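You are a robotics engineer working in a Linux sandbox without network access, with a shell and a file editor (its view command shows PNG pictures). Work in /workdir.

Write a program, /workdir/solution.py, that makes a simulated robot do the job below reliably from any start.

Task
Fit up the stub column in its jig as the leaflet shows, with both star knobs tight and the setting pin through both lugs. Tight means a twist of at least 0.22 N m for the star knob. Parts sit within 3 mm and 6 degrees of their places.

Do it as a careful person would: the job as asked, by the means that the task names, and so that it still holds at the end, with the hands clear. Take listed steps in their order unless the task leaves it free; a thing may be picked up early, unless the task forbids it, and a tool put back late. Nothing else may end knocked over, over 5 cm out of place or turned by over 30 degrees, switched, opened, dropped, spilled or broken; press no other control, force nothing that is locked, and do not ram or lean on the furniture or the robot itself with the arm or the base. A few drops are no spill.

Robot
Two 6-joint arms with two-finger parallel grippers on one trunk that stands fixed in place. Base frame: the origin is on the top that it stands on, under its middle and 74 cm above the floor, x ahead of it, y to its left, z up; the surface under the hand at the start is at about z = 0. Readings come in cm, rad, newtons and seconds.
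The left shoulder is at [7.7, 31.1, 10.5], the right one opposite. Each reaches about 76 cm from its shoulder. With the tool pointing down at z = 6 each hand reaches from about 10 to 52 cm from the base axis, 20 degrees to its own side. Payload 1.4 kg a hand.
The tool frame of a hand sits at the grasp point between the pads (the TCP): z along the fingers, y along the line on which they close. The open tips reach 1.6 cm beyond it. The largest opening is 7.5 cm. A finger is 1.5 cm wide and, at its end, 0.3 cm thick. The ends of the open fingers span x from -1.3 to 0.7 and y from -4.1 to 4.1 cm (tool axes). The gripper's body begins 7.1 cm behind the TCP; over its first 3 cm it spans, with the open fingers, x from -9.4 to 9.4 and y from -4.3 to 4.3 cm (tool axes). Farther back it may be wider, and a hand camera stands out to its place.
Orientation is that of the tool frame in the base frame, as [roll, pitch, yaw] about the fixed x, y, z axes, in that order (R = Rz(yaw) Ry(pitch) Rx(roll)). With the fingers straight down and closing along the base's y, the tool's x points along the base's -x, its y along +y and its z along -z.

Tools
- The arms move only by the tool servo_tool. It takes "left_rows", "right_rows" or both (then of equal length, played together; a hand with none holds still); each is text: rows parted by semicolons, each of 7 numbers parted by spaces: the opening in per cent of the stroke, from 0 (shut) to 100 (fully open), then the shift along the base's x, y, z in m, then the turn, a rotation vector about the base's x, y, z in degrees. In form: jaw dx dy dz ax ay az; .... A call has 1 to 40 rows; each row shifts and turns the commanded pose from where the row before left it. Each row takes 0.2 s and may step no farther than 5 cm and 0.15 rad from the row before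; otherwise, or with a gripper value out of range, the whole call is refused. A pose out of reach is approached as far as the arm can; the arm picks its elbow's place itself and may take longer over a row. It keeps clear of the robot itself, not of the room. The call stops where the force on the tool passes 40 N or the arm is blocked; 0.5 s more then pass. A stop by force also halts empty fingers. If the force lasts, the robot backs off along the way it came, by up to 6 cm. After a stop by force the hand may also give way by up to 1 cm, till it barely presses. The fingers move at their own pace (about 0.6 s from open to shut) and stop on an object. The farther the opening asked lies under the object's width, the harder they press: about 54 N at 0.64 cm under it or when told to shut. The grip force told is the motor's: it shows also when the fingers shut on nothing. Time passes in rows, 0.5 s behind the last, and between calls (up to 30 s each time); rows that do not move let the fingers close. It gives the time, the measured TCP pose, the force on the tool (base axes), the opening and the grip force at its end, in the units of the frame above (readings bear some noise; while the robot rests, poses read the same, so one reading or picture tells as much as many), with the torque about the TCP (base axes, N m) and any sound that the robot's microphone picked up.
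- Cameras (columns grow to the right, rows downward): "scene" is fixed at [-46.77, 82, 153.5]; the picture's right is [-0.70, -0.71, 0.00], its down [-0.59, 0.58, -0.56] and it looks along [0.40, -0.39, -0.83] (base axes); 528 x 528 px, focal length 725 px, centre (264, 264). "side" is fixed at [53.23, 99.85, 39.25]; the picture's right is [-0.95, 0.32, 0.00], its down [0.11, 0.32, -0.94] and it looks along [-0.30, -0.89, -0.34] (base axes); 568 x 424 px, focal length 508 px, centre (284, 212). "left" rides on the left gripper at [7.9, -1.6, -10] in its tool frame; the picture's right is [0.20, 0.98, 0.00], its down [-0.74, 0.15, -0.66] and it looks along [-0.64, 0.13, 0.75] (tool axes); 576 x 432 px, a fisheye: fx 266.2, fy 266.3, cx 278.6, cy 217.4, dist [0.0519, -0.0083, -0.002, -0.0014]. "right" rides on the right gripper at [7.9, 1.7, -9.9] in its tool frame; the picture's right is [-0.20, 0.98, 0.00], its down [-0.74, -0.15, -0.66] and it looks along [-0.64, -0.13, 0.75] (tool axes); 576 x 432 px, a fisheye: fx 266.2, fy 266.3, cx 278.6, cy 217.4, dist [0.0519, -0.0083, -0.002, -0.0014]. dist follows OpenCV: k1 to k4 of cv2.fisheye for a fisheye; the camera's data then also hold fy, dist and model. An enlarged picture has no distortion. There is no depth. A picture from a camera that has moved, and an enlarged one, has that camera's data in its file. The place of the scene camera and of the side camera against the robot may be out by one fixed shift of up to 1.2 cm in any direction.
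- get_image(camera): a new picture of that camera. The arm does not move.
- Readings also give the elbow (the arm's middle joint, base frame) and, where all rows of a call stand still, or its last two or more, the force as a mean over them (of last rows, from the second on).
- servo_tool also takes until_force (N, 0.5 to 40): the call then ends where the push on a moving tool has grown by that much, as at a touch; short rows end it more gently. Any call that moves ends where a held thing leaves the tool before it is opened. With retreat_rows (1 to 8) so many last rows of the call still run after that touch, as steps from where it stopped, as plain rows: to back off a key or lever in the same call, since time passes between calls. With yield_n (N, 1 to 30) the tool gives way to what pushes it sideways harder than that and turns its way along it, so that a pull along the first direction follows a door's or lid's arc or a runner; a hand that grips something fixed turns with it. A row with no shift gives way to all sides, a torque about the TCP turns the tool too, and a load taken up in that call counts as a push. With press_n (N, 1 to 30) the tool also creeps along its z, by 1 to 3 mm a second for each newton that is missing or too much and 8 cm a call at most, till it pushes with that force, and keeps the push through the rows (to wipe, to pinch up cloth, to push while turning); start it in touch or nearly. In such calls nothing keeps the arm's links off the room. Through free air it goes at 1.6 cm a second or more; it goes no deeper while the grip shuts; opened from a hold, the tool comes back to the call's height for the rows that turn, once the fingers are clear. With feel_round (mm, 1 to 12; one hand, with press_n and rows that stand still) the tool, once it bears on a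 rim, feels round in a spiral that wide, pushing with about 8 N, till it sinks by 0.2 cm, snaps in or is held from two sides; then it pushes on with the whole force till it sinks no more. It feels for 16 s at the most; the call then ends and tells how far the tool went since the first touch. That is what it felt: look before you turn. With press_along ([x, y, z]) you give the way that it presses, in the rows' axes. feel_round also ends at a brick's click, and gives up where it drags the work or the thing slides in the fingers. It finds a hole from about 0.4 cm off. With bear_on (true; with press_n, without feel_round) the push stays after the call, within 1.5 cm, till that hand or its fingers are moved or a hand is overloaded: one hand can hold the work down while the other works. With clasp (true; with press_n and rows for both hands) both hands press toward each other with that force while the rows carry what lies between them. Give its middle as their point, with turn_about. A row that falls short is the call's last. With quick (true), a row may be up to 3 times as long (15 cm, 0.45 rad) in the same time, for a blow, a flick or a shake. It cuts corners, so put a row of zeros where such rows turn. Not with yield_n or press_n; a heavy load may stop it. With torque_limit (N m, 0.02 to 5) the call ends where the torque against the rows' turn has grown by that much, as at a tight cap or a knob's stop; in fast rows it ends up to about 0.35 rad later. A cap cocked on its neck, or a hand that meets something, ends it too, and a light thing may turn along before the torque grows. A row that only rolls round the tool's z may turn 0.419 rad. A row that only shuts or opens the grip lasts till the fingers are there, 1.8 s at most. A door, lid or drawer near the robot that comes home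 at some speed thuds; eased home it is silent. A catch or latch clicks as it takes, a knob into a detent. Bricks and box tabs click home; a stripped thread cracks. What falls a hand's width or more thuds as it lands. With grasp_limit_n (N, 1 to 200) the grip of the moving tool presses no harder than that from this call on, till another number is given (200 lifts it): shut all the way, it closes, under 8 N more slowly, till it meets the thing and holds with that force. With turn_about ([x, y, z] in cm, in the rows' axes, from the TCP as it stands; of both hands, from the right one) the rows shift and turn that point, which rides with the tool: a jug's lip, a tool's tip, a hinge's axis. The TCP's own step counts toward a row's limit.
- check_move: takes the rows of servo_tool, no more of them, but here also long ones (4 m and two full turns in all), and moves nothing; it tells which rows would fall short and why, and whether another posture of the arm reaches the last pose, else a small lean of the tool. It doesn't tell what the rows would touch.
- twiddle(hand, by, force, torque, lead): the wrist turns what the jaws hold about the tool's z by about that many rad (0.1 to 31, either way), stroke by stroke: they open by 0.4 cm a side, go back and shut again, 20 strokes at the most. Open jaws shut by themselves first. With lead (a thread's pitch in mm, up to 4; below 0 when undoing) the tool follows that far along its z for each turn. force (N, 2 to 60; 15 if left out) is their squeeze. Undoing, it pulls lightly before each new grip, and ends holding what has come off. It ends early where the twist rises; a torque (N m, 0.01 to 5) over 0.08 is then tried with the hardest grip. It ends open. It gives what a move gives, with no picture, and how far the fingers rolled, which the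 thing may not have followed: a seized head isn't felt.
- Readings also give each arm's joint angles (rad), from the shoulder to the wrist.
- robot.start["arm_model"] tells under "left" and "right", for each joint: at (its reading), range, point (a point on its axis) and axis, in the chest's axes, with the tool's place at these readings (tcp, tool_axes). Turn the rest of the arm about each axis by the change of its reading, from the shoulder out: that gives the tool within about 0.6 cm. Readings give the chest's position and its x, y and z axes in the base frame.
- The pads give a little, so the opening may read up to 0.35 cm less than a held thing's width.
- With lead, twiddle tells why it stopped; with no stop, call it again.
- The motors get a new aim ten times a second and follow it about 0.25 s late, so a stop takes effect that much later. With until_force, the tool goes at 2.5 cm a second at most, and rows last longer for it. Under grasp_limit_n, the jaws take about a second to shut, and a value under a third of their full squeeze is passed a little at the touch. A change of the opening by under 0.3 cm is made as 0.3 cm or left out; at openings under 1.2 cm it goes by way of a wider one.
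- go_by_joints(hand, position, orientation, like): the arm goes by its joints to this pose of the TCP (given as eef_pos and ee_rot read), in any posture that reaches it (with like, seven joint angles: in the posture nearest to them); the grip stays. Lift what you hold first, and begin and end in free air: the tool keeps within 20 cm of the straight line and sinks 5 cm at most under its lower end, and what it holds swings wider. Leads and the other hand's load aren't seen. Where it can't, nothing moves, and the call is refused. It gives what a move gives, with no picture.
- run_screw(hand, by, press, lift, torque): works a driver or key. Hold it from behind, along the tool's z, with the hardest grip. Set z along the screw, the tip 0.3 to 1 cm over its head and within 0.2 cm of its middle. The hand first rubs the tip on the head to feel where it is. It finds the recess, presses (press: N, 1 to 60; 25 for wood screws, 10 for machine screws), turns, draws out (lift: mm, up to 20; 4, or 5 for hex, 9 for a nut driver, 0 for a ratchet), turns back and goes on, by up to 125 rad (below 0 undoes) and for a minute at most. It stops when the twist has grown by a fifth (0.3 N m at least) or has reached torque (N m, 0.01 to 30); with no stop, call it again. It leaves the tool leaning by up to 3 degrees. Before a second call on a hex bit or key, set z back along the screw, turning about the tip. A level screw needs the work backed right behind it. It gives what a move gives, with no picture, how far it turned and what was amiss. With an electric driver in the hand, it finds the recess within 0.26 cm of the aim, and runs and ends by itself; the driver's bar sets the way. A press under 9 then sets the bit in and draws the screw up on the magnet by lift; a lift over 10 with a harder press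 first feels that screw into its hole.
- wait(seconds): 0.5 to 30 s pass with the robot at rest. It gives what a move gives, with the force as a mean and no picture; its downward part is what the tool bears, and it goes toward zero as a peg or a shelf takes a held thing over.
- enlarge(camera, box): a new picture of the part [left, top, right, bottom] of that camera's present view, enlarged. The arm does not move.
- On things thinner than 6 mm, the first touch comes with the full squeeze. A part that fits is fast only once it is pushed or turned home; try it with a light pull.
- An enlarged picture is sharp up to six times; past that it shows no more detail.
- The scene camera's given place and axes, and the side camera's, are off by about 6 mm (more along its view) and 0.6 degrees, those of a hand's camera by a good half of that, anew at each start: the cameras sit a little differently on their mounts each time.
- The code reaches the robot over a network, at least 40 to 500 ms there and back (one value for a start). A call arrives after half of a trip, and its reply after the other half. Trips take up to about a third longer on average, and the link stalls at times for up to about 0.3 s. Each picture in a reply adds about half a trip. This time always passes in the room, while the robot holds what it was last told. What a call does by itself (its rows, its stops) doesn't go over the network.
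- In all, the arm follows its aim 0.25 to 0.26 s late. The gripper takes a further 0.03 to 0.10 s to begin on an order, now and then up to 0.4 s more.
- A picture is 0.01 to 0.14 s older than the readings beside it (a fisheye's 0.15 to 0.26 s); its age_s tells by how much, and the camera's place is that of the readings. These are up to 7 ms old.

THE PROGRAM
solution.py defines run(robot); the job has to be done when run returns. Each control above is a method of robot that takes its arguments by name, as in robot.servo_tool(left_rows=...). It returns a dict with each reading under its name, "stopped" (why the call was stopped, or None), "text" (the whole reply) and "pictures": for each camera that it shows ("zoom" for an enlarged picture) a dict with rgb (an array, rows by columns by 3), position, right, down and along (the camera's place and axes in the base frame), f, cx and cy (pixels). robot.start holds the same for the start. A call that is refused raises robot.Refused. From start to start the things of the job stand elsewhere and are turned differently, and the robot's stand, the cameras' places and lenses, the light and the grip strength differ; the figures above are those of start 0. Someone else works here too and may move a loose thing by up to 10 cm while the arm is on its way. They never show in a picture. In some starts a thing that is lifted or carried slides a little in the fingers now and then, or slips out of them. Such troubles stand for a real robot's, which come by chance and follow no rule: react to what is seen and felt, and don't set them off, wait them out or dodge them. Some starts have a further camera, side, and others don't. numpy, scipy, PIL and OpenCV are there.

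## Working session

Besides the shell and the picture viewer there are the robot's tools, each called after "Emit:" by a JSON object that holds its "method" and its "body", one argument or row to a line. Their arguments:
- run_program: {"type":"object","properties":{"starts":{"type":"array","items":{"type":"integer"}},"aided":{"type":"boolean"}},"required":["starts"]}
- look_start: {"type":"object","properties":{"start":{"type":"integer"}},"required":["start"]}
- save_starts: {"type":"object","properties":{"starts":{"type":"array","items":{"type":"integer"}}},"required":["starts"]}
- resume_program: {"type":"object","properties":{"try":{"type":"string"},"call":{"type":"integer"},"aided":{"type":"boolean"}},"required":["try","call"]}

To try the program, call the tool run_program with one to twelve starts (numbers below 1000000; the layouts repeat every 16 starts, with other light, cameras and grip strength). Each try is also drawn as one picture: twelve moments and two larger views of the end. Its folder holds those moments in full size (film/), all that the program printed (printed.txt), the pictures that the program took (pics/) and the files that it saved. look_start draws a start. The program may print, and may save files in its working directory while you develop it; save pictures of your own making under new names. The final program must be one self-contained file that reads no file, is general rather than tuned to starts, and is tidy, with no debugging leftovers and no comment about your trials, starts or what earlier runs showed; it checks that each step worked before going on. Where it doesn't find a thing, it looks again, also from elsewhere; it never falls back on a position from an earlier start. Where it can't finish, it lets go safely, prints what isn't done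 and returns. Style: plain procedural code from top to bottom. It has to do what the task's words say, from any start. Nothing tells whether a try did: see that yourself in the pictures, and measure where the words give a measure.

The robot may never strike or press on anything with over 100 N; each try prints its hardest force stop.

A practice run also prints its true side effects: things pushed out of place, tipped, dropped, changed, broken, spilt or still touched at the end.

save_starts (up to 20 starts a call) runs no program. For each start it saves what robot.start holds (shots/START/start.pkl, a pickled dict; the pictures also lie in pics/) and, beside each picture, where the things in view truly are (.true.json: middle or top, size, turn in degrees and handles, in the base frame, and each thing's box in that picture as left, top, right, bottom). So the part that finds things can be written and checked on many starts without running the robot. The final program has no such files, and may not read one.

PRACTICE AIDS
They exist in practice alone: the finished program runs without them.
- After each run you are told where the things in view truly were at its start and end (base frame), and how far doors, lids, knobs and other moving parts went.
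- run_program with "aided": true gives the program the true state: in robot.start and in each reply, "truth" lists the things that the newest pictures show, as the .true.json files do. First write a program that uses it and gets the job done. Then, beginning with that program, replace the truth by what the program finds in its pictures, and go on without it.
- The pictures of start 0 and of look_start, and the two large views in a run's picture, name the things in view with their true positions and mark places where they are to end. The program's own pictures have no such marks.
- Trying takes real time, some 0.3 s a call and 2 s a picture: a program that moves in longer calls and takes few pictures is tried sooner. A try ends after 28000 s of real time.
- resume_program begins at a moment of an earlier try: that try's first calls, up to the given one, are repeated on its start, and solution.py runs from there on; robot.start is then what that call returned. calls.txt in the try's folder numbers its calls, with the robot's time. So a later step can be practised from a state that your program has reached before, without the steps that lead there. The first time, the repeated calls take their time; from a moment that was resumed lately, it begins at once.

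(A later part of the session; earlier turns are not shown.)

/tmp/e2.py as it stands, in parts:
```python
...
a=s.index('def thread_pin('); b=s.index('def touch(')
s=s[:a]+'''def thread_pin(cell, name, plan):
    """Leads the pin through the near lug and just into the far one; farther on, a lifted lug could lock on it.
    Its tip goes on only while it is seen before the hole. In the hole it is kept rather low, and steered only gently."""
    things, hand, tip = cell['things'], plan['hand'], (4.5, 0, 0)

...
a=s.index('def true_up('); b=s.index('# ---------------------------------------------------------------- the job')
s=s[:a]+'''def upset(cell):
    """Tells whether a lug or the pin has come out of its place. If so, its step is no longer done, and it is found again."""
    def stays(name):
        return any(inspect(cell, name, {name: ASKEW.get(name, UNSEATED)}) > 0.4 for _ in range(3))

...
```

Emit:
{"method": "run_program", "body": {
  "starts": [512,513,514,515,516,517,518,519]
}}

```text
start 512: the program ran to its end; ended at 3054 s after 1782 calls; force stops 0; side effects: none; picture: runs/051_start512/film.png
truly, at the start (base frame, cm): sole plate middle [29.0, 45.8, 2.3], turned -82.0 degrees; slotted head plate middle [41.8, 47.6, 2.3], turned -82.0 degrees; square post middle [11.2, 50.3, 5.3], turned 179.0 degrees; stiffener gusset middle [21.5, -3.6, 4.7], turned 180.0 degrees; stiffener gusset middle [21.5, -8.6, 4.7], turned 180.0 degrees; stiffener gusset middle [21.5, -13.6, 4.7], turned 180.0 degrees; stiffener gusset middle [21.5, -18.6, 4.7], turned 180.0 degrees; fork lug middle [30.0, -3.6, 3.9], turned 180.0 degrees; fork lug middle [30.0, -8.6, 3.9], turned 180.0 degrees; setting pin middle [30.0, -16.6, 3.4], turned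 -90.0 degrees; clamp strap middle [15.0, 42.0, 0.5], turned 122.0 degrees; clamp strap middle [54.9, 44.9, 0.5], turned 66.0 degrees; star knob middle [29.2, -26.1, 1.2], turned -121.0 degrees; star knob middle [55.4, -16.1, 1.2], turned -68.0 degrees; plate rest middle [34.2, 46.5, 1.0], turned -82.0 degrees; gusset holder middle [25.7, -11.1, 1.6], turned -90.0 degrees
truly, at the end (base frame, cm): sole plate middle [32.0, 15.0, 2.3], turned -180.0 degrees; slotted head plate middle [32.0, 15.1, 12.3], turned 90.0 degrees; square post middle [32.0, 15.0, 7.3], turned 90.0 degrees; stiffener gusset middle [36.5, 15.0, 5.3], turned 0.0 degrees; stiffener gusset middle [32.0, 19.5, 5.3], turned 90.0 degrees; stiffener gusset middle [31.9, 10.5, 5.3], turned -90.0 degrees; stiffener gusset middle [27.5, 15.0, 5.3], turned 180.0 degrees; fork lug middle [30.4, 15.1, 14.5], turned -90.0 degrees; fork lug middle [33.6, 15.1, 14.5], turned -90.0 degrees; setting pin middle [32.0, 15.1, 15.1], turned -91.0 degrees; clamp strap middle [27.6, 6.1, 3.1], turned 90.0 degrees; clamp strap middle [36.4, 23.9, 3.1], turned -90.0 degrees; star knob middle [27.5, 6.0, 4.8], turned -20.0 degrees; star knob middle [36.5, 24.0, 4.8], turned 161.0 degrees; plate rest middle [34.1, 46.5, 1.0], turned -82.0 degrees; gusset holder middle [25.7, -11.1, 1.6], turned -90.0 degrees
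The column is fitted up, with both knobs tight and the pin through both lugs.

start 513: the program ran to its end; ended at 2962 s after 1861 calls; force stops 0; side effects: none; picture: runs/051_start513/film.png
truly, at the start (base frame, cm): sole plate middle [29.9, 23.7, 2.3], turned -89.0 degrees; slotted head plate middle [42.9, 23.9, 2.3], turned -89.0 degrees; square post middle [58.9, 42.2, 5.3], turned -131.0 degrees; stiffener gusset middle [24.6, -22.3, 4.7], turned -170.0 degrees; stiffener gusset middle [25.5, -27.3, 4.7], turned -170.0 degrees; stiffener gusset middle [26.4, -32.2, 4.7], turned -170.0 degrees; stiffener gusset middle [27.3, -37.1, 4.7], turned -170.0 degrees; fork lug middle [32.9, -20.8, 3.9], turned -170.0 degrees; fork lug middle [33.8, -25.7, 3.9], turned -170.0 degrees; setting pin middle [35.2, -33.6, 3.4], turned -80.0 degrees; clamp strap middle [15.5, 8.7, 0.5], turned -14.0 degrees; clamp strap middle [18.1, 36.0, 0.5], turned -118.0 degrees; star knob middle [51.6, -37.0, 1.2], turned 91.0 degrees; star knob middle [49.5, -26.9, 1.2], turned 109.0 degrees; plate rest middle [35.2, 23.8, 1.0], turned -89.0 degrees; gusset holder middle [30.0, -29.0, 1.6], turned -80.0 degrees
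truly, at the end (base frame, cm): sole plate middle [32.0, 0.0, 2.3], turned -90.0 degrees; slotted head plate middle [32.0, 0.0, 12.3], turned -90.0 degrees; square post middle [32.0, -0.1, 7.3], turned 90.0 degrees; stiffener gusset middle [27.5, -0.1, 5.3], turned 179.0 degrees; stiffener gusset middle [32.0, 4.5, 5.3], turned 90.0 degrees; stiffener gusset middle [32.0, -4.5, 5.3], turned -90.0 degrees; stiffener gusset middle [36.5, 0.0, 5.3], turned 0.0 degrees; fork lug middle [30.3, 0.0, 14.5], turned -90.0 degrees; fork lug middle [33.6, 0.0, 14.5], turned -90.0 degrees; setting pin middle [32.0, 0.0, 15.1], turned -91.0 degrees; clamp strap middle [27.5, -9.0, 3.1], turned 90.0 degrees; clamp strap middle [36.4, 9.1, 3.1], turned 90.0 degrees; star knob middle [36.5, 9.0, 4.8], turned 30.0 degrees; star knob middle [27.5, -9.0, 4.8], turned 92.0 degrees; gusset holder middle [30.0, -29.0, 1.6], turned -80.0 degrees; plate rest middle [35.2, 23.8, 1.0], turned -89.0 degrees
The column is fitted up, with both knobs tight and the pin through both lugs.

start 514: the program ran to its end; ended at 3862 s after 2387 calls; force stops 0; side effects: none; picture: runs/051_start514/film.png
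truly, at the start (base frame, cm): sole plate middle [32.9, 51.1, 2.3], turned -95.0 degrees; slotted head plate middle [45.8, 49.9, 2.3], turned -95.0 degrees; square post middle [17.6, 60.9, 5.3], turned -122.0 degrees; stiffener gusset middle [29.0, 3.5, 4.7], turned 147.0 degrees; stiffener gusset middle [26.3, -0.7, 4.7], turned 147.0 degrees; stiffener gusset middle [23.6, -4.9, 4.7], turned 147.0 degrees; stiffener gusset middle [20.9, -9.1, 4.7], turned 147.0 degrees; fork lug middle [36.1, -1.0, 3.9], turned 147.0 degrees; fork lug middle [33.4, -5.3, 3.9], turned 147.0 degrees; setting pin middle [29.1, -12.0, 3.4], turned -123.0 degrees; clamp strap middle [45.3, 77.4, 0.5], turned -50.0 degrees; clamp strap middle [8.4, 49.5, 0.5], turned 149.0 degrees; star knob middle [48.6, 16.7, 1.2], turned -28.0 degrees; star knob middle [59.4, -3.8, 1.2], turned 134.0 degrees; plate rest middle [38.1, 50.6, 1.0], turned -95.0 degrees; stub column leaflet middle [65.2, 26.3, 13.3], turned -91.0 degrees
truly, at the end (base frame, cm): sole plate middle [32.0, 25.0, 2.3], turned -90.0 degrees; slotted head plate middle [32.0, 24.9, 12.3], turned 90.0 degrees; square post middle [32.1, 25.0, 7.3], turned 90.0 degrees; stiffener gusset middle [36.5, 25.0, 5.3], turned 1.0 degrees; stiffener gusset middle [32.0, 29.5, 5.3], turned 90.0 degrees; stiffener gusset middle [27.6, 25.0, 5.3], turned -179.0 degrees; stiffener gusset middle [32.0, 20.6, 5.3], turned -90.0 degrees; fork lug middle [36.1, -1.0, 3.9], turned 147.0 degrees; fork lug middle [15.2, 8.0, 2.5], turned -91.0 degrees; setting pin middle [29.1, -12.0, 3.4], turned -123.0 degrees; clamp strap middle [27.6, 16.0, 3.1], turned 90.0 degrees; clamp strap middle [36.5, 34.0, 3.1], turned 90.0 degrees; star knob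 middle [27.5, 16.0, 4.8], turned -153.0 degrees; star knob middle [36.5, 34.0, 4.8], turned -29.0 degrees; plate rest middle [38.1, 50.6, 1.0], turned -95.0 degrees; stub column leaflet middle [65.2, 26.3, 13.3], turned -91.0 degrees
Stopped, as the lug 2 could not be brought to its place. Not done: lug, pin.

start 515: the program ran to its end; ended at 2550 s after 1607 calls; force stops 0; side effects: none; picture: runs/051_start515/film.png
truly, at the start (base frame, cm): sole plate middle [34.5, 53.1, 2.3], turned -90.0 degrees; slotted head plate middle [47.5, 53.1, 2.3], turned -90.0 degrees; square post middle [46.9, 72.7, 5.3], turned -36.0 degrees; stiffener gusset middle [15.4, -0.5, 4.7], turned -159.0 degrees; stiffener gusset middle [17.2, -5.2, 4.7], turned -159.0 degrees; stiffener gusset middle [19.0, -9.8, 4.7], turned -159.0 degrees; stiffener gusset middle [20.8, -14.5, 4.7], turned -159.0 degrees; fork lug middle [23.2, 2.6, 3.9], turned -159.0 degrees; fork lug middle [25.0, -2.1, 3.9], turned -159.0 degrees; setting pin middle [27.9, -9.6, 3.4], turned -69.0 degrees; clamp strap middle [48.6, 36.0, 0.5], turned 29.0 degrees; clamp strap middle [21.4, 64.4, 0.5], turned 6.0 degrees; star knob middle [37.5, 7.1, 1.2], turned 161.0 degrees; star knob middle [50.0, 4.8, 1.2], turned 136.0 degrees; stub column leaflet middle [66.1, 28.7, 13.3], turned -91.0 degrees; plate rest middle [39.7, 53.1, 1.0], turned -90.0 degrees
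truly, at the end (base frame, cm): sole plate middle [32.0, 25.0, 2.3], turned 180.0 degrees; slotted head plate middle [32.0, 24.9, 12.3], turned 90.0 degrees; square post middle [32.0, 25.0, 7.3], turned -90.0 degrees; stiffener gusset middle [27.5, 25.0, 5.3], turned -179.0 degrees; stiffener gusset middle [32.0, 29.4, 5.3], turned 90.0 degrees; stiffener gusset middle [36.5, 25.0, 5.3], turned 1.0 degrees; stiffener gusset middle [32.0, 20.5, 5.3], turned -90.0 degrees; fork lug middle [30.4, 25.0, 14.5], turned -89.0 degrees; fork lug middle [33.6, 25.0, 14.5], turned -90.0 degrees; setting pin middle [32.0, 25.0, 15.1], turned 90.0 degrees; clamp strap middle [27.5, 16.0, 3.1], turned -91.0 degrees; clamp strap middle [36.5, 34.0, 3.1], turned 90.0 degrees; star knob middle [36.5, 34.0, 4.8], turned -84.0 degrees; star knob middle [27.5, 16.0, 4.8], turned -140.0 degrees; plate rest middle [39.7, 53.1, 1.0], turned -90.0 degrees; gusset holder middle [22.0, -6.0, 1.6], turned -69.0 degrees
The column is fitted up, with both knobs tight and the pin through both lugs.

start 516: the program ran to its end; ended at 2718 s after 1596 calls; force stops 0; side effects: none; picture: runs/051_start516/film.png
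truly, at the start (base frame, cm): sole plate middle [24.7, 29.1, 2.3], turned -85.0 degrees; slotted head plate middle [37.6, 30.1, 2.3], turned -85.0 degrees; square post middle [29.1, 43.9, 5.3], turned -44.0 degrees; stiffener gusset middle [29.5, -18.4, 4.7], turned -172.0 degrees; stiffener gusset middle [30.3, -23.3, 4.7], turned -172.0 degrees; stiffener gusset middle [31.0, -28.2, 4.7], turned -172.0 degrees; stiffener gusset middle [31.7, -33.2, 4.7], turned -172.0 degrees; fork lug middle [37.9, -17.1, 3.9], turned -172.0 degrees; fork lug middle [38.6, -22.1, 3.9], turned -172.0 degrees; setting pin middle [39.8, -30.0, 3.4], turned -82.0 degrees; clamp strap middle [50.4, 47.0, 0.5], turned -68.0 degrees; clamp strap middle [12.1, 48.4, 0.5], turned -131.0 degrees; star knob middle [40.8, 3.8, 1.2], turned -150.0 degrees; star knob middle [20.8, -23.2, 1.2], turned 69.0 degrees; gusset holder middle [34.8, -25.2, 1.6], turned -82.0 degrees; plate rest middle [29.9, 29.5, 1.0], turned -85.0 degrees
truly, at the end (base frame, cm): sole plate middle [27.0, 5.0, 2.3], turned 0.0 degrees; slotted head plate middle [27.0, 5.1, 12.3], turned -90.0 degrees; square post middle [27.0, 5.1, 7.3], turned -90.0 degrees; stiffener gusset middle [27.0, 0.6, 5.3], turned -90.0 degrees; stiffener gusset middle [31.4, 5.0, 5.3], turned 0.0 degrees; stiffener gusset middle [27.0, 9.5, 5.3], turned 90.0 degrees; stiffener gusset middle [22.5, 5.0, 5.3], turned 180.0 degrees; fork lug middle [25.4, 5.1, 14.5], turned -90.0 degrees; fork lug middle [28.6, 5.1, 14.5], turned -90.0 degrees; setting pin middle [26.9, 5.1, 15.1], turned -92.0 degrees; clamp strap middle [31.6, 14.0, 3.1], turned -90.0 degrees; clamp strap middle [22.5, -3.9, 3.1], turned 90.0 degrees; star knob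 middle [31.5, 14.0, 4.8], turned -82.0 degrees; star knob middle [22.5, -4.0, 4.8], turned 42.0 degrees; plate rest middle [29.9, 29.5, 1.0], turned -85.0 degrees; gusset holder middle [34.8, -25.2, 1.6], turned -82.0 degrees
The column is fitted up, with both knobs tight and the pin through both lugs.

start 517: the program ran to its end; ended at 2556 s after 1566 calls; force stops 0; side effects: none; picture: runs/051_start517/film.png
truly, at the start (base frame, cm): sole plate middle [18.2, 41.6, 2.3], turned -85.0 degrees; slotted head plate middle [31.2, 42.7, 2.3], turned -85.0 degrees; square post middle [45.0, 20.8, 5.3], turned -70.0 degrees; stiffener gusset middle [29.7, -9.3, 4.7], turned 179.0 degrees; stiffener gusset middle [29.6, -14.2, 4.7], turned 179.0 degrees; stiffener gusset middle [29.5, -19.2, 4.7], turned 179.0 degrees; stiffener gusset middle [29.4, -24.2, 4.7], turned 179.0 degrees; fork lug middle [38.2, -9.4, 3.9], turned 179.0 degrees; fork lug middle [38.0, -14.4, 3.9], turned 179.0 degrees; setting pin middle [37.9, -22.4, 3.4], turned -91.0 degrees; clamp strap middle [47.2, 37.3, 0.5], turned 76.0 degrees; clamp strap middle [54.9, 45.5, 0.5], turned 70.0 degrees; star knob middle [19.7, -15.2, 1.2], turned -88.0 degrees; star knob middle [46.0, -10.9, 1.2], turned 132.0 degrees; gusset holder middle [33.7, -16.8, 1.6], turned -91.0 degrees; plate rest middle [23.4, 42.1, 1.0], turned -85.0 degrees
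truly, at the end (base frame, cm): sole plate middle [32.0, 15.0, 2.3], turned 90.0 degrees; slotted head plate middle [32.0, 15.1, 12.3], turned -90.0 degrees; square post middle [32.0, 15.1, 7.3], turned -90.0 degrees; stiffener gusset middle [32.0, 19.5, 5.3], turned 91.0 degrees; stiffener gusset middle [27.6, 15.0, 5.3], turned -179.0 degrees; stiffener gusset middle [32.0, 10.5, 5.3], turned -90.0 degrees; stiffener gusset middle [36.5, 15.1, 5.3], turned 0.0 degrees; fork lug middle [30.4, 15.1, 14.5], turned -90.0 degrees; fork lug middle [33.6, 15.1, 14.5], turned -90.0 degrees; setting pin middle [32.0, 15.1, 15.1], turned -90.0 degrees; clamp strap middle [36.5, 24.1, 3.1], turned 90.0 degrees; clamp strap middle [27.6, 6.1, 3.1], turned -90.0 degrees; star knob middle [36.5, 24.0, 4.8], turned 33.0 degrees; star knob middle [27.5, 6.0, 4.8], turned -140.0 degrees; plate rest middle [23.4, 42.1, 1.0], turned -85.0 degrees; gusset holder middle [33.7, -16.8, 1.6], turned -91.0 degrees
The column is fitted up, with both knobs tight and the pin through both lugs.

start 518: the program ran to its end; ended at 2603 s after 1747 calls; force stops 0; side effects: none; picture: runs/051_start518/film.png
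truly, at the start (base frame, cm): sole plate middle [33.7, 30.1, 2.3], turned -88.0 degrees; slotted head plate middle [46.7, 30.4, 2.3], turned -88.0 degrees; square post middle [44.0, 47.7, 5.3], turned -53.0 degrees; stiffener gusset middle [16.3, -20.2, 4.7], turned -158.0 degrees; stiffener gusset middle [18.3, -24.8, 4.7], turned -158.0 degrees; stiffener gusset middle [20.2, -29.4, 4.7], turned -158.0 degrees; stiffener gusset middle [22.1, -34.0, 4.7], turned -158.0 degrees; fork lug middle [24.2, -16.9, 3.9], turned -158.0 degrees; fork lug middle [26.1, -21.6, 3.9], turned -158.0 degrees; setting pin middle [29.1, -29.0, 3.4], turned -68.0 degrees; clamp strap middle [12.6, 15.3, 0.5], turned -102.0 degrees; clamp strap middle [35.6, 56.0, 0.5], turned 86.0 degrees; star knob middle [45.7, -15.2, 1.2], turned -12.0 degrees; star knob middle [47.2, 3.5, 1.2], turned 120.0 degrees; plate rest middle [38.9, 30.2, 1.0], turned -88.0 degrees; gusset holder middle [23.1, -25.5, 1.6], turned -68.0 degrees
truly, at the end (base frame, cm): sole plate middle [32.0, 5.0, 2.3], turned -180.0 degrees; slotted head plate middle [32.0, 5.0, 12.3], turned -89.0 degrees; square post middle [32.0, 4.9, 7.3], turned -90.0 degrees; stiffener gusset middle [36.5, 5.0, 5.3], turned 1.0 degrees; stiffener gusset middle [27.5, 5.0, 5.3], turned 180.0 degrees; stiffener gusset middle [32.0, 0.5, 5.3], turned -90.0 degrees; stiffener gusset middle [32.0, 9.5, 5.3], turned 90.0 degrees; fork lug middle [33.6, 4.9, 14.5], turned -89.0 degrees; fork lug middle [30.5, 4.9, 14.5], turned -90.0 degrees; setting pin middle [32.1, 4.9, 15.1], turned -91.0 degrees; clamp strap middle [36.4, 14.0, 3.1], turned -90.0 degrees; clamp strap middle [27.6, -3.9, 3.1], turned -89.0 degrees; star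 knob middle [27.5, -4.0, 4.8], turned -21.0 degrees; star knob middle [36.5, 14.0, 4.8], turned 157.0 degrees; gusset holder middle [23.1, -25.5, 1.6], turned -68.0 degrees; plate rest middle [38.9, 30.2, 1.0], turned -88.0 degrees
The column is fitted up, with both knobs tight and the pin through both lugs.

start 519: the program ran to its end; ended at 2968 s after 1640 calls; force stops 0; side effects: none; picture: runs/051_start519/film.png
truly, at the start (base frame, cm): sole plate middle [33.1, 31.1, 2.3], turned -70.0 degrees; slotted head plate middle [45.3, 35.5, 2.3], turned -70.0 degrees; square post middle [51.0, 49.8, 5.3], turned -132.0 degrees; stiffener gusset middle [19.3, -18.9, 4.7], turned -165.0 degrees; stiffener gusset middle [20.6, -23.7, 4.7], turned -165.0 degrees; stiffener gusset middle [21.9, -28.5, 4.7], turned -165.0 degrees; stiffener gusset middle [23.2, -33.4, 4.7], turned -165.0 degrees; fork lug middle [27.5, -16.7, 3.9], turned -165.0 degrees; fork lug middle [28.8, -21.5, 3.9], turned -165.0 degrees; setting pin middle [30.9, -29.2, 3.4], turned -75.0 degrees; clamp strap middle [21.2, 50.4, 0.5], turned -145.0 degrees; clamp strap middle [14.4, 35.0, 0.5], turned -77.0 degrees; star knob middle [43.8, 8.0, 1.2], turned 17.0 degrees; star knob middle [15.2, -5.4, 1.2], turned -131.0 degrees; plate rest middle [38.0, 32.9, 1.0], turned -70.0 degrees; gusset holder middle [25.3, -25.0, 1.6], turned -75.0 degrees
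truly, at the end (base frame, cm): sole plate middle [32.0, 5.0, 2.3], turned -90.0 degrees; slotted head plate middle [31.9, 5.0, 12.3], turned -90.0 degrees; square post middle [32.0, 5.0, 7.3], turned 90.0 degrees; stiffener gusset middle [36.4, 5.0, 5.3], turned 0.0 degrees; stiffener gusset middle [27.5, 5.0, 5.3], turned 180.0 degrees; stiffener gusset middle [32.0, 0.5, 5.3], turned -90.0 degrees; stiffener gusset middle [32.0, 9.5, 5.3], turned 90.0 degrees; fork lug middle [30.3, 5.0, 14.5], turned -91.0 degrees; fork lug middle [33.5, 5.0, 14.5], turned -90.0 degrees; setting pin middle [31.9, 5.0, 15.1], turned -92.0 degrees; clamp strap middle [27.4, -4.0, 3.1], turned 90.0 degrees; clamp strap middle [36.6, 14.0, 3.1], turned 90.0 degrees; star knob middle [27.5, -4.0, 4.8], turned -28.0 degrees; star knob middle [36.5, 14.0, 4.8], turned -79.0 degrees; plate rest middle [38.0, 32.9, 1.0], turned -70.0 degrees; gusset holder middle [25.3, -25.0, 1.6], turned -75.0 degrees
The column is fitted up, with both knobs tight and the pin through both lugs.
```

```bash
cd /workdir; ls runs/051_start514 | head; ls runs/051_start514/pics | wc -l; ls runs/051_start514/pics | tail -3; head -c 1500 runs/051_start514/calls.txt; echo; wc runs/051_start514/calls.txt; cat dev/S; cat dev/full.py
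```

```text
calls.txt
film
film.png
pics
printed.txt
solution.py
1550
995_left.png
996_zoom.json
996_zoom.png
1 2.0 s servo_tool
2 4.4 s servo_tool
3 6.5 s servo_tool
4 8.6 s servo_tool
5 10.9 s servo_tool
6 13.0 s servo_tool
7 17.2 s servo_tool
8 18.4 s wait
9 18.6 s get_image
10 18.9 s enlarge
11 23.5 s servo_tool
12 26.5 s servo_tool
13 29.6 s servo_tool
14 30.8 s wait
15 31.0 s get_image
16 31.3 s enlarge
17 35.3 s servo_tool
18 38.2 s servo_tool
19 42.9 s servo_tool
20 44.1 s wait
21 44.3 s get_image
22 47.0 s servo_tool
23 48.2 s wait
24 48.4 s get_image
25 56.7 s servo_tool
26 58.0 s wait
27 58.2 s get_image
28 67.1 s servo_tool
29 69.4 s servo_tool
30 70.6 s wait
31 70.8 s get_image
32 74.3 s servo_tool
33 75.5 s wait
34 75.7 s get_image
35 78.2 s servo_tool
36 80.5 s servo_tool
37 81.7 s wait
38 81.9 s get_image
39 87.5 s servo_tool
40 88.6 s wait
41 88.8 s get_image
42 89.1 s enlarge
43 92.2 s servo_tool
44 94.7 s servo_tool
45 98.0 s servo_tool
46 101.5 s servo_tool
47 105.5 s servo_tool
48 106.7 s wait
49 106.8 s get_image
50 113.2 s servo_tool
51 114.3 s wait
52 114.6 s get_image
53 118.5 s servo_tool
54 119.7 s wait
55 119.9 s get_image
56 124.8 s servo_tool
57 129.6 s servo_tool
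58 130.8 s wait
59 131.0 s get_image
60 133.9 s servo_tool
61 136.6 s servo_tool
62 137.8 s wait
63 138.0 s get_image
64 140.3 s servo_tool
65 142.4 s servo_tool
66 143.6 s wait
67 143.8 s get_image
68 148.3 s servo_tool
69 149.5 s wait
70 149.7 s get_image
71 150.0 s enlarge
72 167.6 s servo_tool
73 173.0 s servo_tool
74 174.2 s wait
75 174.3 s get_image
76 175.6 s wait
77 175.8 s get_image
78
 2387  9548 53770 runs/051_start514/calls.txt
#!/usr/bin/env python
# S run:k run:wk ... (run sticks) -> /tmp/a.png ; tiles 432 px, 4 a row
import sys,glob,cv2,numpy as np
d=sorted(glob.glob('/workdir/runs/*'))[-1]; ims=[]
for k in sys.argv[1:]:
    if ':' in k: r,k=k.split(':'); d=sorted(glob.glob('/workdir/runs/*start'+r) or glob.glob('/workdir/runs/'+r+'*'))[-1]
    fs=sorted(glob.glob(d+'/snaps/*.jpg')); n=int(k.lstrip('w')); im=cv2.imread(fs[n-1 if n>0 else n])
    im=im[:,:576] if k[0]=='w' else im[:,-576:]
    ims.append(cv2.resize(cv2.dilate(im,np.ones((1,1))),(460,460),interpolation=cv2.INTER_AREA))
while len(ims)>3 and len(ims)%3: ims.append(0*ims[0])
im=np.vstack([np.hstack(ims[i:i+3]) for i in range(0,len(ims),3)])
cv2.imwrite('/tmp/a.png',(255*(im/255.)**0.75).astype(np.uint8))
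import os; os.environ["OPENBLAS_NUM_THREADS"]="1"
import sys; sys.path.insert(0,'/workdir/dev')
from handle import *
from devtools import *
import traceback
def run(robot):
    cell=new_cell(Counted(robot))
    try:
        survey(cell)
        checkpoint(cell,'survey')
        fit_up(cell)
    except Exception as e:
        note(traceback.format_exc()); checkpoint(cell,'fail'); print('FAIL',repr(e))
```

View /workdir/runs/051_start514/film.png

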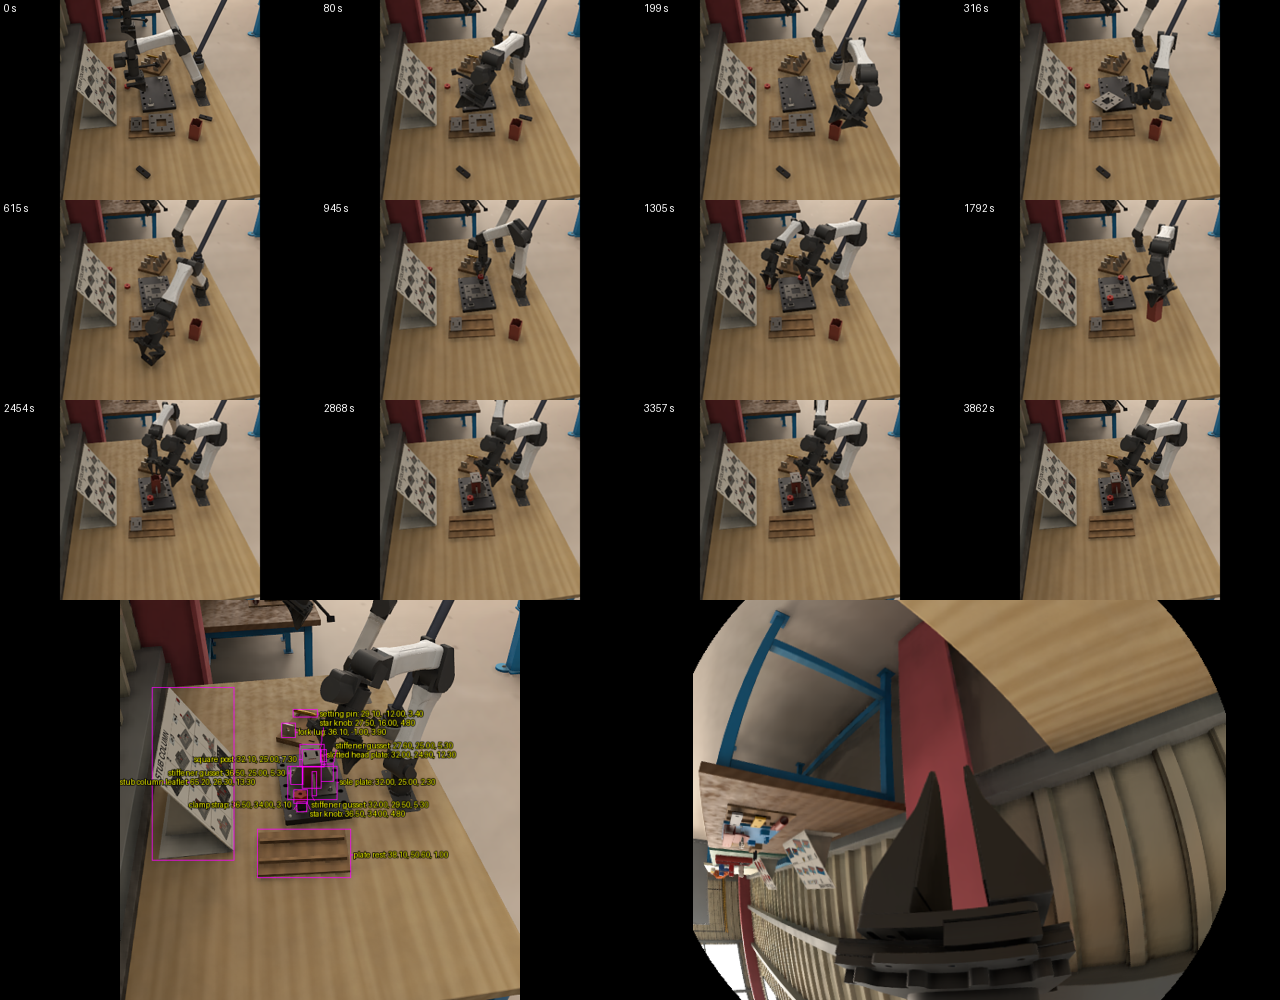

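```bash
cd /workdir/runs/051_start514 && awk '$2>2740 && $2<3000' calls.txt | awk '{printf "%s:%s:%s ", $1,$2,substr($4,1,1)}'; echo; ls pics | grep png | sort -n | tail -230 | tr '\n' ' ' | sed 's/.png//g' | cut -c1-2500; cat pics/995_left.json
```

```text
1602:2740.4:e 1603:2742.0:s 1604:2743.5:s 1605:2745.0:s 1606:2746.2:s 1607:2747.5:s 1608:2748.7:w 1609:2749.8:w 1610:2750.0:g 1611:2750.4:e 1612:2752.6:s 1613:2753.7:s 1614:2755.2:s 1615:2756.1:s 1616:2757.5:s 1617:2758.7:w 1618:2759.8:w 1619:2760.0:g 1620:2760.4:e 1621:2762.3:s 1622:2763.6:s 1623:2764.8:w 1624:2766.0:w 1625:2766.2:g 1626:2766.6:e 1627:2768.8:s 1628:2771.5:s 1629:2772.7:w 1630:2772.9:g 1631:2774.8:w 1632:2775.0:g 1633:2775.3:e 1634:2778.6:s 1635:2780.1:s 1636:2781.6:s 1637:2783.1:s 1638:2784.3:w 1639:2784.5:g 1640:2784.9:e 1641:2788.9:s 1642:2793.9:s 1643:2795.1:w 1644:2795.3:g 1645:2795.7:e 1646:2797.9:s 1647:2799.1:w 1648:2799.3:g 1649:2799.7:e 1650:2801.8:s 1651:2802.9:s 1652:2804.5:s 1653:2806.0:s 1654:2807.2:w 1655:2807.4:g 1656:2807.8:e 1657:2810.4:s 1658:2812.0:s 1659:2813.6:s 1660:2815.1:s 1661:2816.6:s 1662:2818.1:s 1663:2819.3:w 1664:2819.5:g 1665:2820.1:e 1666:2822.7:s 1667:2823.6:s 1668:2824.9:s 1669:2826.1:w 1670:2827.3:w 1671:2827.5:g 1672:2827.9:e 1673:2829.7:s 1674:2830.7:s 1675:2832.2:s 1676:2833.6:s 1677:2834.8:w 1678:2834.9:g 1679:2835.3:e 1680:2837.6:s 1681:2840.4:s 1682:2842.3:s 1683:2844.7:s 1684:2847.0:s 1685:2849.5:s 1686:2851.0:s 1687:2852.5:s 1688:2854.0:s 1689:2855.5:s 1690:2857.0:s 1691:2858.5:s 1692:2860.1:s 1693:2861.6:s 1694:2863.1:s 1695:2864.6:s 1696:2866.1:s 1697:2867.6:s 1698:2869.1:s 1699:2870.6:s 1700:2872.1:s 1701:2873.6:s 1702:2875.1:s 1703:2876.7:s 1704:2878.2:s 1705:2879.7:s 1706:2881.2:s 1707:2882.7:s 1708:2884.2:s 1709:2885.7:s 1710:2887.2:s 1711:2888.8:s 1712:2890.3:s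 1713:2891.8:s 1714:2893.3:s 1715:2894.8:s 1716:2896.3:s 1717:2898.0:s 1718:2900.3:s 1719:2903.9:s 1720:2906.8:s 1721:2909.5:s 1722:2912.4:s 1723:2914.1:s 1724:2915.3:w 1725:2915.5:g 1726:2916.9:w 1727:2917.1:g 1728:2918.6:w 1729:2918.7:g 1730:2919.1:e 1731:2938.9:s 1732:2943.0:s 1733:2949.3:s 1734:2951.6:s 1735:2952.8:w 1736:2953.1:g 1737:2953.5:e 1738:2956.0:s 1739:2957.6:s 1740:2959.1:s 1741:2960.3:w 1742:2960.5:g 1743:2960.8:e 1744:2962.5:s 1745:2963.7:w 1746:2963.9:g 1747:2964.2:e 1748:2966.9:s 1749:2968.4:s 1750:2969.9:s 1751:2971.4:s 1752:2972.6:w 1753:2972.9:g 1754:2973.2:e 1755:2974.9:s 1756:2976.0:w 1757:2976.2:g 1758:2976.6:e 1759:2978.6:s 1760:2980.1:s 1761:2981.3:w 1762:2981.5:g 1763:2981.9:e 1764:2984.1:s 1765:2985.3:w 1766:2985.4:g 1767:2985.8:e 1768:2988.2:s 1769:2989.4:w 1770:2989.6:g 1771:2989.9:e 1772:2991.6:w 1773:2991.8:g 1774:2992.1:e 1775:2994.2:s 1776:2995.4:w 1777:2995.6:g 1778:2996.0:e 1779:2997.9:s 1780:2999.4:s 
1843_left 1844_zoom 1846_left 1847_zoom 1850_left 1851_zoom 1861_left 1862_zoom 1866_left 1869_left 1871_left 1872_zoom 1875_left 1876_zoom 1882_left 1884_left 1886_left 1887_zoom 1892_right 1893_zoom 1896_right 1897_zoom 1904_right 1905_zoom 1908_right 1909_zoom 1913_right 1914_zoom 1917_right 1918_zoom 1920_right 1921_zoom 1926_right 1927_zoom 1938_right 1939_zoom 1942_right 1943_zoom 1947_right 1948_zoom 1951_right 1952_zoom 1955_right 1956_zoom 1959_right 1960_zoom 1964_right 1965_zoom 1969_right 1970_zoom 1972_right 1973_zoom 1977_right 1978_zoom 1988_right 1989_zoom 1992_right 1993_zoom 1997_right 1998_zoom 2001_right 2002_zoom 2005_right 2006_zoom 2009_right 2010_zoom 2015_right 2016_zoom 2019_right 2020_zoom 2022_right 2023_zoom 2028_right 2029_zoom 2040_right 2041_zoom 2044_right 2045_zoom 2050_right 2051_zoom 2055_right 2056_zoom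 2059_right 2060_zoom 2064_right 2065_zoom 2068_right 2069_zoom 2071_right 2072_zoom 2076_right 2077_zoom 2087_right 2088_zoom 2092_right 2093_zoom 2097_right 2098_zoom 2102_right 2103_zoom 2106_right 2107_zoom 2110_right 2111_zoom 2116_right 2117_zoom 2120_right 2121_zoom 2123_right 2124_zoom 2128_right 2129_zoom 2140_right 2141_zoom 2144_right 2145_zoom 2150_right 2151_zoom 2155_right 2156_zoom 2161_right 2162_zoom 2165_right 2166_zoom 2170_right 2171_zoom 2174_right 2175_zoom 2177_right 2178_zoom 2183_right 2184_zoom 2195_right 2196_zoom 2199_right 2200_zoom 2205_right 2206_zoom 2210_right 2211_zoom 2214_right 2215_zoom 2218_right 2219_zoom 2223_right 2224_zoom 2227_right 2228_zoom 2231_right 2232_zoom 2237_right 2238_zoom 2249_right 2250_zoom 2253_right 2254_zoom 2259_right 2260_zoom 2266_right 2267_zoom 2270_right 2271_zoom 2275_right 2276_zoom 2279_right 2280_zoom 2282_right 2283_zoom 2287_right 2288_zoom 2299_right 2300_zoom 2303_right 2304_zoom 2309_right 2310_zoom 2318_right 2319_zoom 2325_right 2326_zoom 2329_right 2330_zoom 2334_right 2335_zoom 2338_right 2339_zoom 2341_right 2342_zoom 2346_right 2347_zoom 2357_right 2358_zoom 2362_right 2363_zoom 2367_right 2368_zoom 2374_right 2375_zoom 2379_right 2380_zoom 2383_right 2384_zoom 2388_right 2389_zoom 2392_right 2393_zoom 2395_right 2396_zoom 2400_right 2401_zoom 2411_right 2412_zoom 2415_right 2416_zoom 2424_right 2425_zoom 2429_right 2430_zoom 2433_right 2434_zoom 2438_right 2439_zoom 2442_right 2443_zoom 2445_right 2446_zoom 2451_right 2452_zoom 2462_right 2463_zoom 
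{"position": [18.69, 62.39, 27.11], "right": [0.6981, 0.7092, 0.0983], "down": [0.6067, -0.6587, 0.445], "along": [0.3803, -0.251, -0.8901], "f": 266.2, "cx": 278.6, "cy": 217.4, "fy": 266.3, "dist": [0.0519, -0.0083, -0.002, -0.0014], "model": "fisheye", "age_s": 0.179}
```

```bash
cd /workdir && cat dev/devtools.py; cat dev/pins.py; cat dev/m.py; cat dev/build.py | head -60
```

```text
# dev only: call counting, checkpoints, overlays
import pickle, copy, os, glob, cv2, numpy as np
class Counted:
    def __init__(self, robot, calls=0):
        self._r, self.calls, self.start, self.Refused = robot, calls, robot.start, robot.Refused
    def __getattr__(self, name):
        f = getattr(self._r, name)
        def call(**kw):
            self.calls += 1
            return f(**kw)
        return call
def slim(picture):
    return {k: v for k, v in picture.items() if k not in ('gradients', 'maps')}
def checkpoint(cell, label):
    c = {k: v for k, v in cell.items() if k != 'robot'}
    c['views'] = [dict({k: v for k, v in s.items() if k != 'colours'}, picture=slim(s['picture'])) for s in cell['views']]
    c['now'] = {k: v for k, v in cell['now'].items() if k != 'pictures'}
    c['calls'] = cell['robot'].calls
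    pickle.dump(c, open(f'cell_{label}.pkl'.replace(' ', ''), 'wb'))
    with open('log.txt', 'a') as f: print('== checkpoint', label, 'call', c['calls'], 'time', cell['now']['time'], 'MB', __import__('resource').getrusage(0).ru_maxrss//1024, file=f)
def restore(robot, path):
    cell = pickle.load(open(path, 'rb'))
    cell['robot'] = Counted(robot, cell['calls'])
    from parts import MESH
    for h in ('left','right'): cell[h].setdefault('daring',0)
    for n, t in cell['things'].items():
        if t['mesh'] is not None: t['mesh'] = MESH[n.split()[0]]
    from plan import GOALS, ALIKE, inverse
    for n, (kind, k) in cell['done'].items():
        t = cell['things'][n]
        if kind != 'knob' and 'home' not in t:
            t['home'] = min((GOALS[kind][k]['at'] @ a for a in ALIKE[kind]), key=lambda M: np.abs(M - t['at']).sum())
    return cell
def load(path):
    cell = pickle.load(open(path if path[0]=='/' else '/workdir/runs/'+path, 'rb'))
    for h in ('left','right'): cell[h].setdefault('daring',0)
    return cell
import os; os.environ["OPENBLAS_NUM_THREADS"]="1"
import sys; sys.path.insert(0,'/workdir/dev')
from handle import *
from devtools import *
import traceback
PATH,TRIALS,KNOCK='/workdir/runs/045_start421/cell_lug1.pkl',0,1.2
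def run(robot):
    cell=restore(robot,PATH); rng=np.random.default_rng(1); name='pin'
    try:
        note('upset',upset(cell))
        plan=next_move(cell,name,GOALS['pin'][0],[],False); hand=plan['hand']
        pick(cell,name,plan); carry(cell,name,plan)
        for k in range(TRIALS):
            note('== TRIAL',k)
            try:
                thread_pin(cell,name,plan)
                off=off_goal(cell,name,plan)
                for x in np.linspace(off[0],-7.6,7)[1:]:
                    off=off_goal(cell,name,plan); aim=np.r_[x,0,0,0,0,0]; limit=np.array([9,.1,.1,.007,.007,.007])
                    glide(cell,hand,holding_at(cell,name,plan,from_twist(off+np.clip(aim-off,-limit,limit))),0.3); look_at_place(cell,name,plan)
            except Trouble as t: note('TROUBLE',t)
            glide(cell,hand,holding_at(cell,name,plan,shift(-8.2+rng.normal()*.2,rng.normal()*.4,.6+rng.normal()*.3)))
            look_at_place(cell,name,plan,rough=True); look_at_load(cell,name)
        if KNOCK:
            settle(cell,hand,holding_at(cell,name,plan,shift(-7.3,0,KNOCK)))
            glide(cell,hand,holding_at(cell,name,plan,shift(-3.3,0,KNOCK)),0.3)
            glide(cell,hand,holding_at(cell,name,plan,shift(-8,0,KNOCK)),0.3)
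        fit_up(cell)
    except Exception as e:
        note(traceback.format_exc()); checkpoint(cell,'fail'); print('FAIL',repr(e))
import sys, cv2, numpy as np
# montage: out cols files...
out=sys.argv[1]; cols=int(sys.argv[2]); fs=sys.argv[3:]
ims=[cv2.imread(f) for f in fs]
h=max(i.shape[0] for i in ims); w=max(i.shape[1] for i in ims)
rows=(len(ims)+cols-1)//cols
M=np.zeros((rows*h,cols*w,3),np.uint8)
for k,(i,f) in enumerate(zip(ims,fs)):
    r,c=divmod(k,cols); M[r*h:r*h+i.shape[0],c*w:c*w+i.shape[1]]=i
    cv2.putText(M,f.split('/')[-1][:-4],(c*w+4,r*h+14),0,0.5,(0,255,255),1)
cv2.imwrite(out,M)
# builds /workdir/final.py: one tidy file without the practice-only lines
import ast, re, sys
HEAD = open('/workdir/dev/head.txt').read()
parts = []
for name in 'geo kin track parts arm see find plan handle'.split():
    text = open(f'/workdir/dev/{name}.py').read()
    text = re.sub(r'#DEV\{.*?#DEV\}\n', '', text, flags=re.S)
    lines, drop = text.split('\n'), set()
    for n in ast.walk(ast.parse(text)):
        dev = isinstance(n, ast.Expr) and isinstance(n.value, ast.Call) and getattr(n.value.func, 'id', '') in ('note', 'checkpoint', 'keep')
        dev |= isinstance(n, ast.Assign) and ast.unparse(n.targets[0]) == "cell['plan']"
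        dev |= isinstance(n, (ast.Import, ast.ImportFrom))
        if dev:
            drop |= set(range(n.lineno - 1, n.end_lineno))
    parts.append('\n'.join(l for k, l in enumerate(lines) if k not in drop).strip('\n'))
text = HEAD + '\n\n' + '\n\n\n'.join(parts) + '\n'
text = re.sub(r'except (\S+) as trouble:\n(?![^\n]*trouble)', r'except \1:\n', text)
tree = ast.parse(text)
open('/workdir/final.py', 'w').write(text)
names = [n.id for n in ast.walk(tree) if isinstance(n, ast.Name) and isinstance(n.ctx, ast.Load)]
for n in tree.body:
    tops = [n.name] if isinstance(n, (ast.FunctionDef, ast.ClassDef)) else [t.id for t in ast.walk(n) if isinstance(t, ast.Name) and isinstance(t.ctx, ast.Store) and t.id.isupper()]
    for t in tops:
        if t not in names and t != 'run': print('unused', t)
    if isinstance(n, ast.FunctionDef):
        stored = {t.id for t in ast.walk(n) if isinstance(t, ast.Name) and isinstance(t.ctx, ast.Store)} | {a.arg for a in n.args.args}
        for t in stored - {t.id for t in ast.walk(n) if isinstance(t, ast.Name) and isinstance(t.ctx, ast.Load)} - {'_'}: print('unused local', n.name, t)
print([w for w in ('note', 'snap', 'keep(', 'checkpoint') if re.search(r'\b' + re.escape(w) + r'\(?' , text) and w + '(' in text], len(text.split('\n')), 'lines; longest', max(map(len, text.split('\n'))))
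```

```bash
cd /workdir/runs/051_start514/pics && ls | grep png | sort -n | awk -F_ '$1>1640 && $1<1895' | tr '\n' ' ' | sed 's/.png//g'; python /workdir/dev/m.py /tmp/a.png 3 1843_left.png 1861_left.png 1871_left.png 1886_left.png 1892_right.png 1908_right.png 1926_right.png 1938_right.png 2462_right.png; python - <<'E'
import cv2
im=cv2.imread('/tmp/a.png'); cv2.imwrite('/tmp/a.png',cv2.resize(im,None,fx=.8,fy=.8,interpolation=cv2.INTER_AREA))
E
```

```text
1641_zoom 1646_right 1647_zoom 1652_right 1653_zoom 1659_right 1660_zoom 1663_right 1664_zoom 1673_right 1674_zoom 1682_right 1683_zoom 1691_right 1692_zoom 1697_right 1698_zoom 1702_right 1704_right 1705_zoom 1711_right 1712_zoom 1716_right 1717_zoom 1720_right 1721_zoom 1727_right 1728_zoom 1736_right 1737_zoom 1743_right 1744_zoom 1750_right 1751_zoom 1798_right 1800_right 1802_right 1803_zoom 1809_left 1810_zoom 1815_left 1816_zoom 1819_left 1820_zoom 1826_left 1827_zoom 1830_left 1831_zoom 1835_left 1836_zoom 1839_left 1840_zoom 1843_left 1844_zoom 1846_left 1847_zoom 1850_left 1851_zoom 1861_left 1862_zoom 1866_left 1869_left 1871_left 1872_zoom 1875_left 1876_zoom 1882_left 1884_left 1886_left 1887_zoom 1892_right 1893_zoom 
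```

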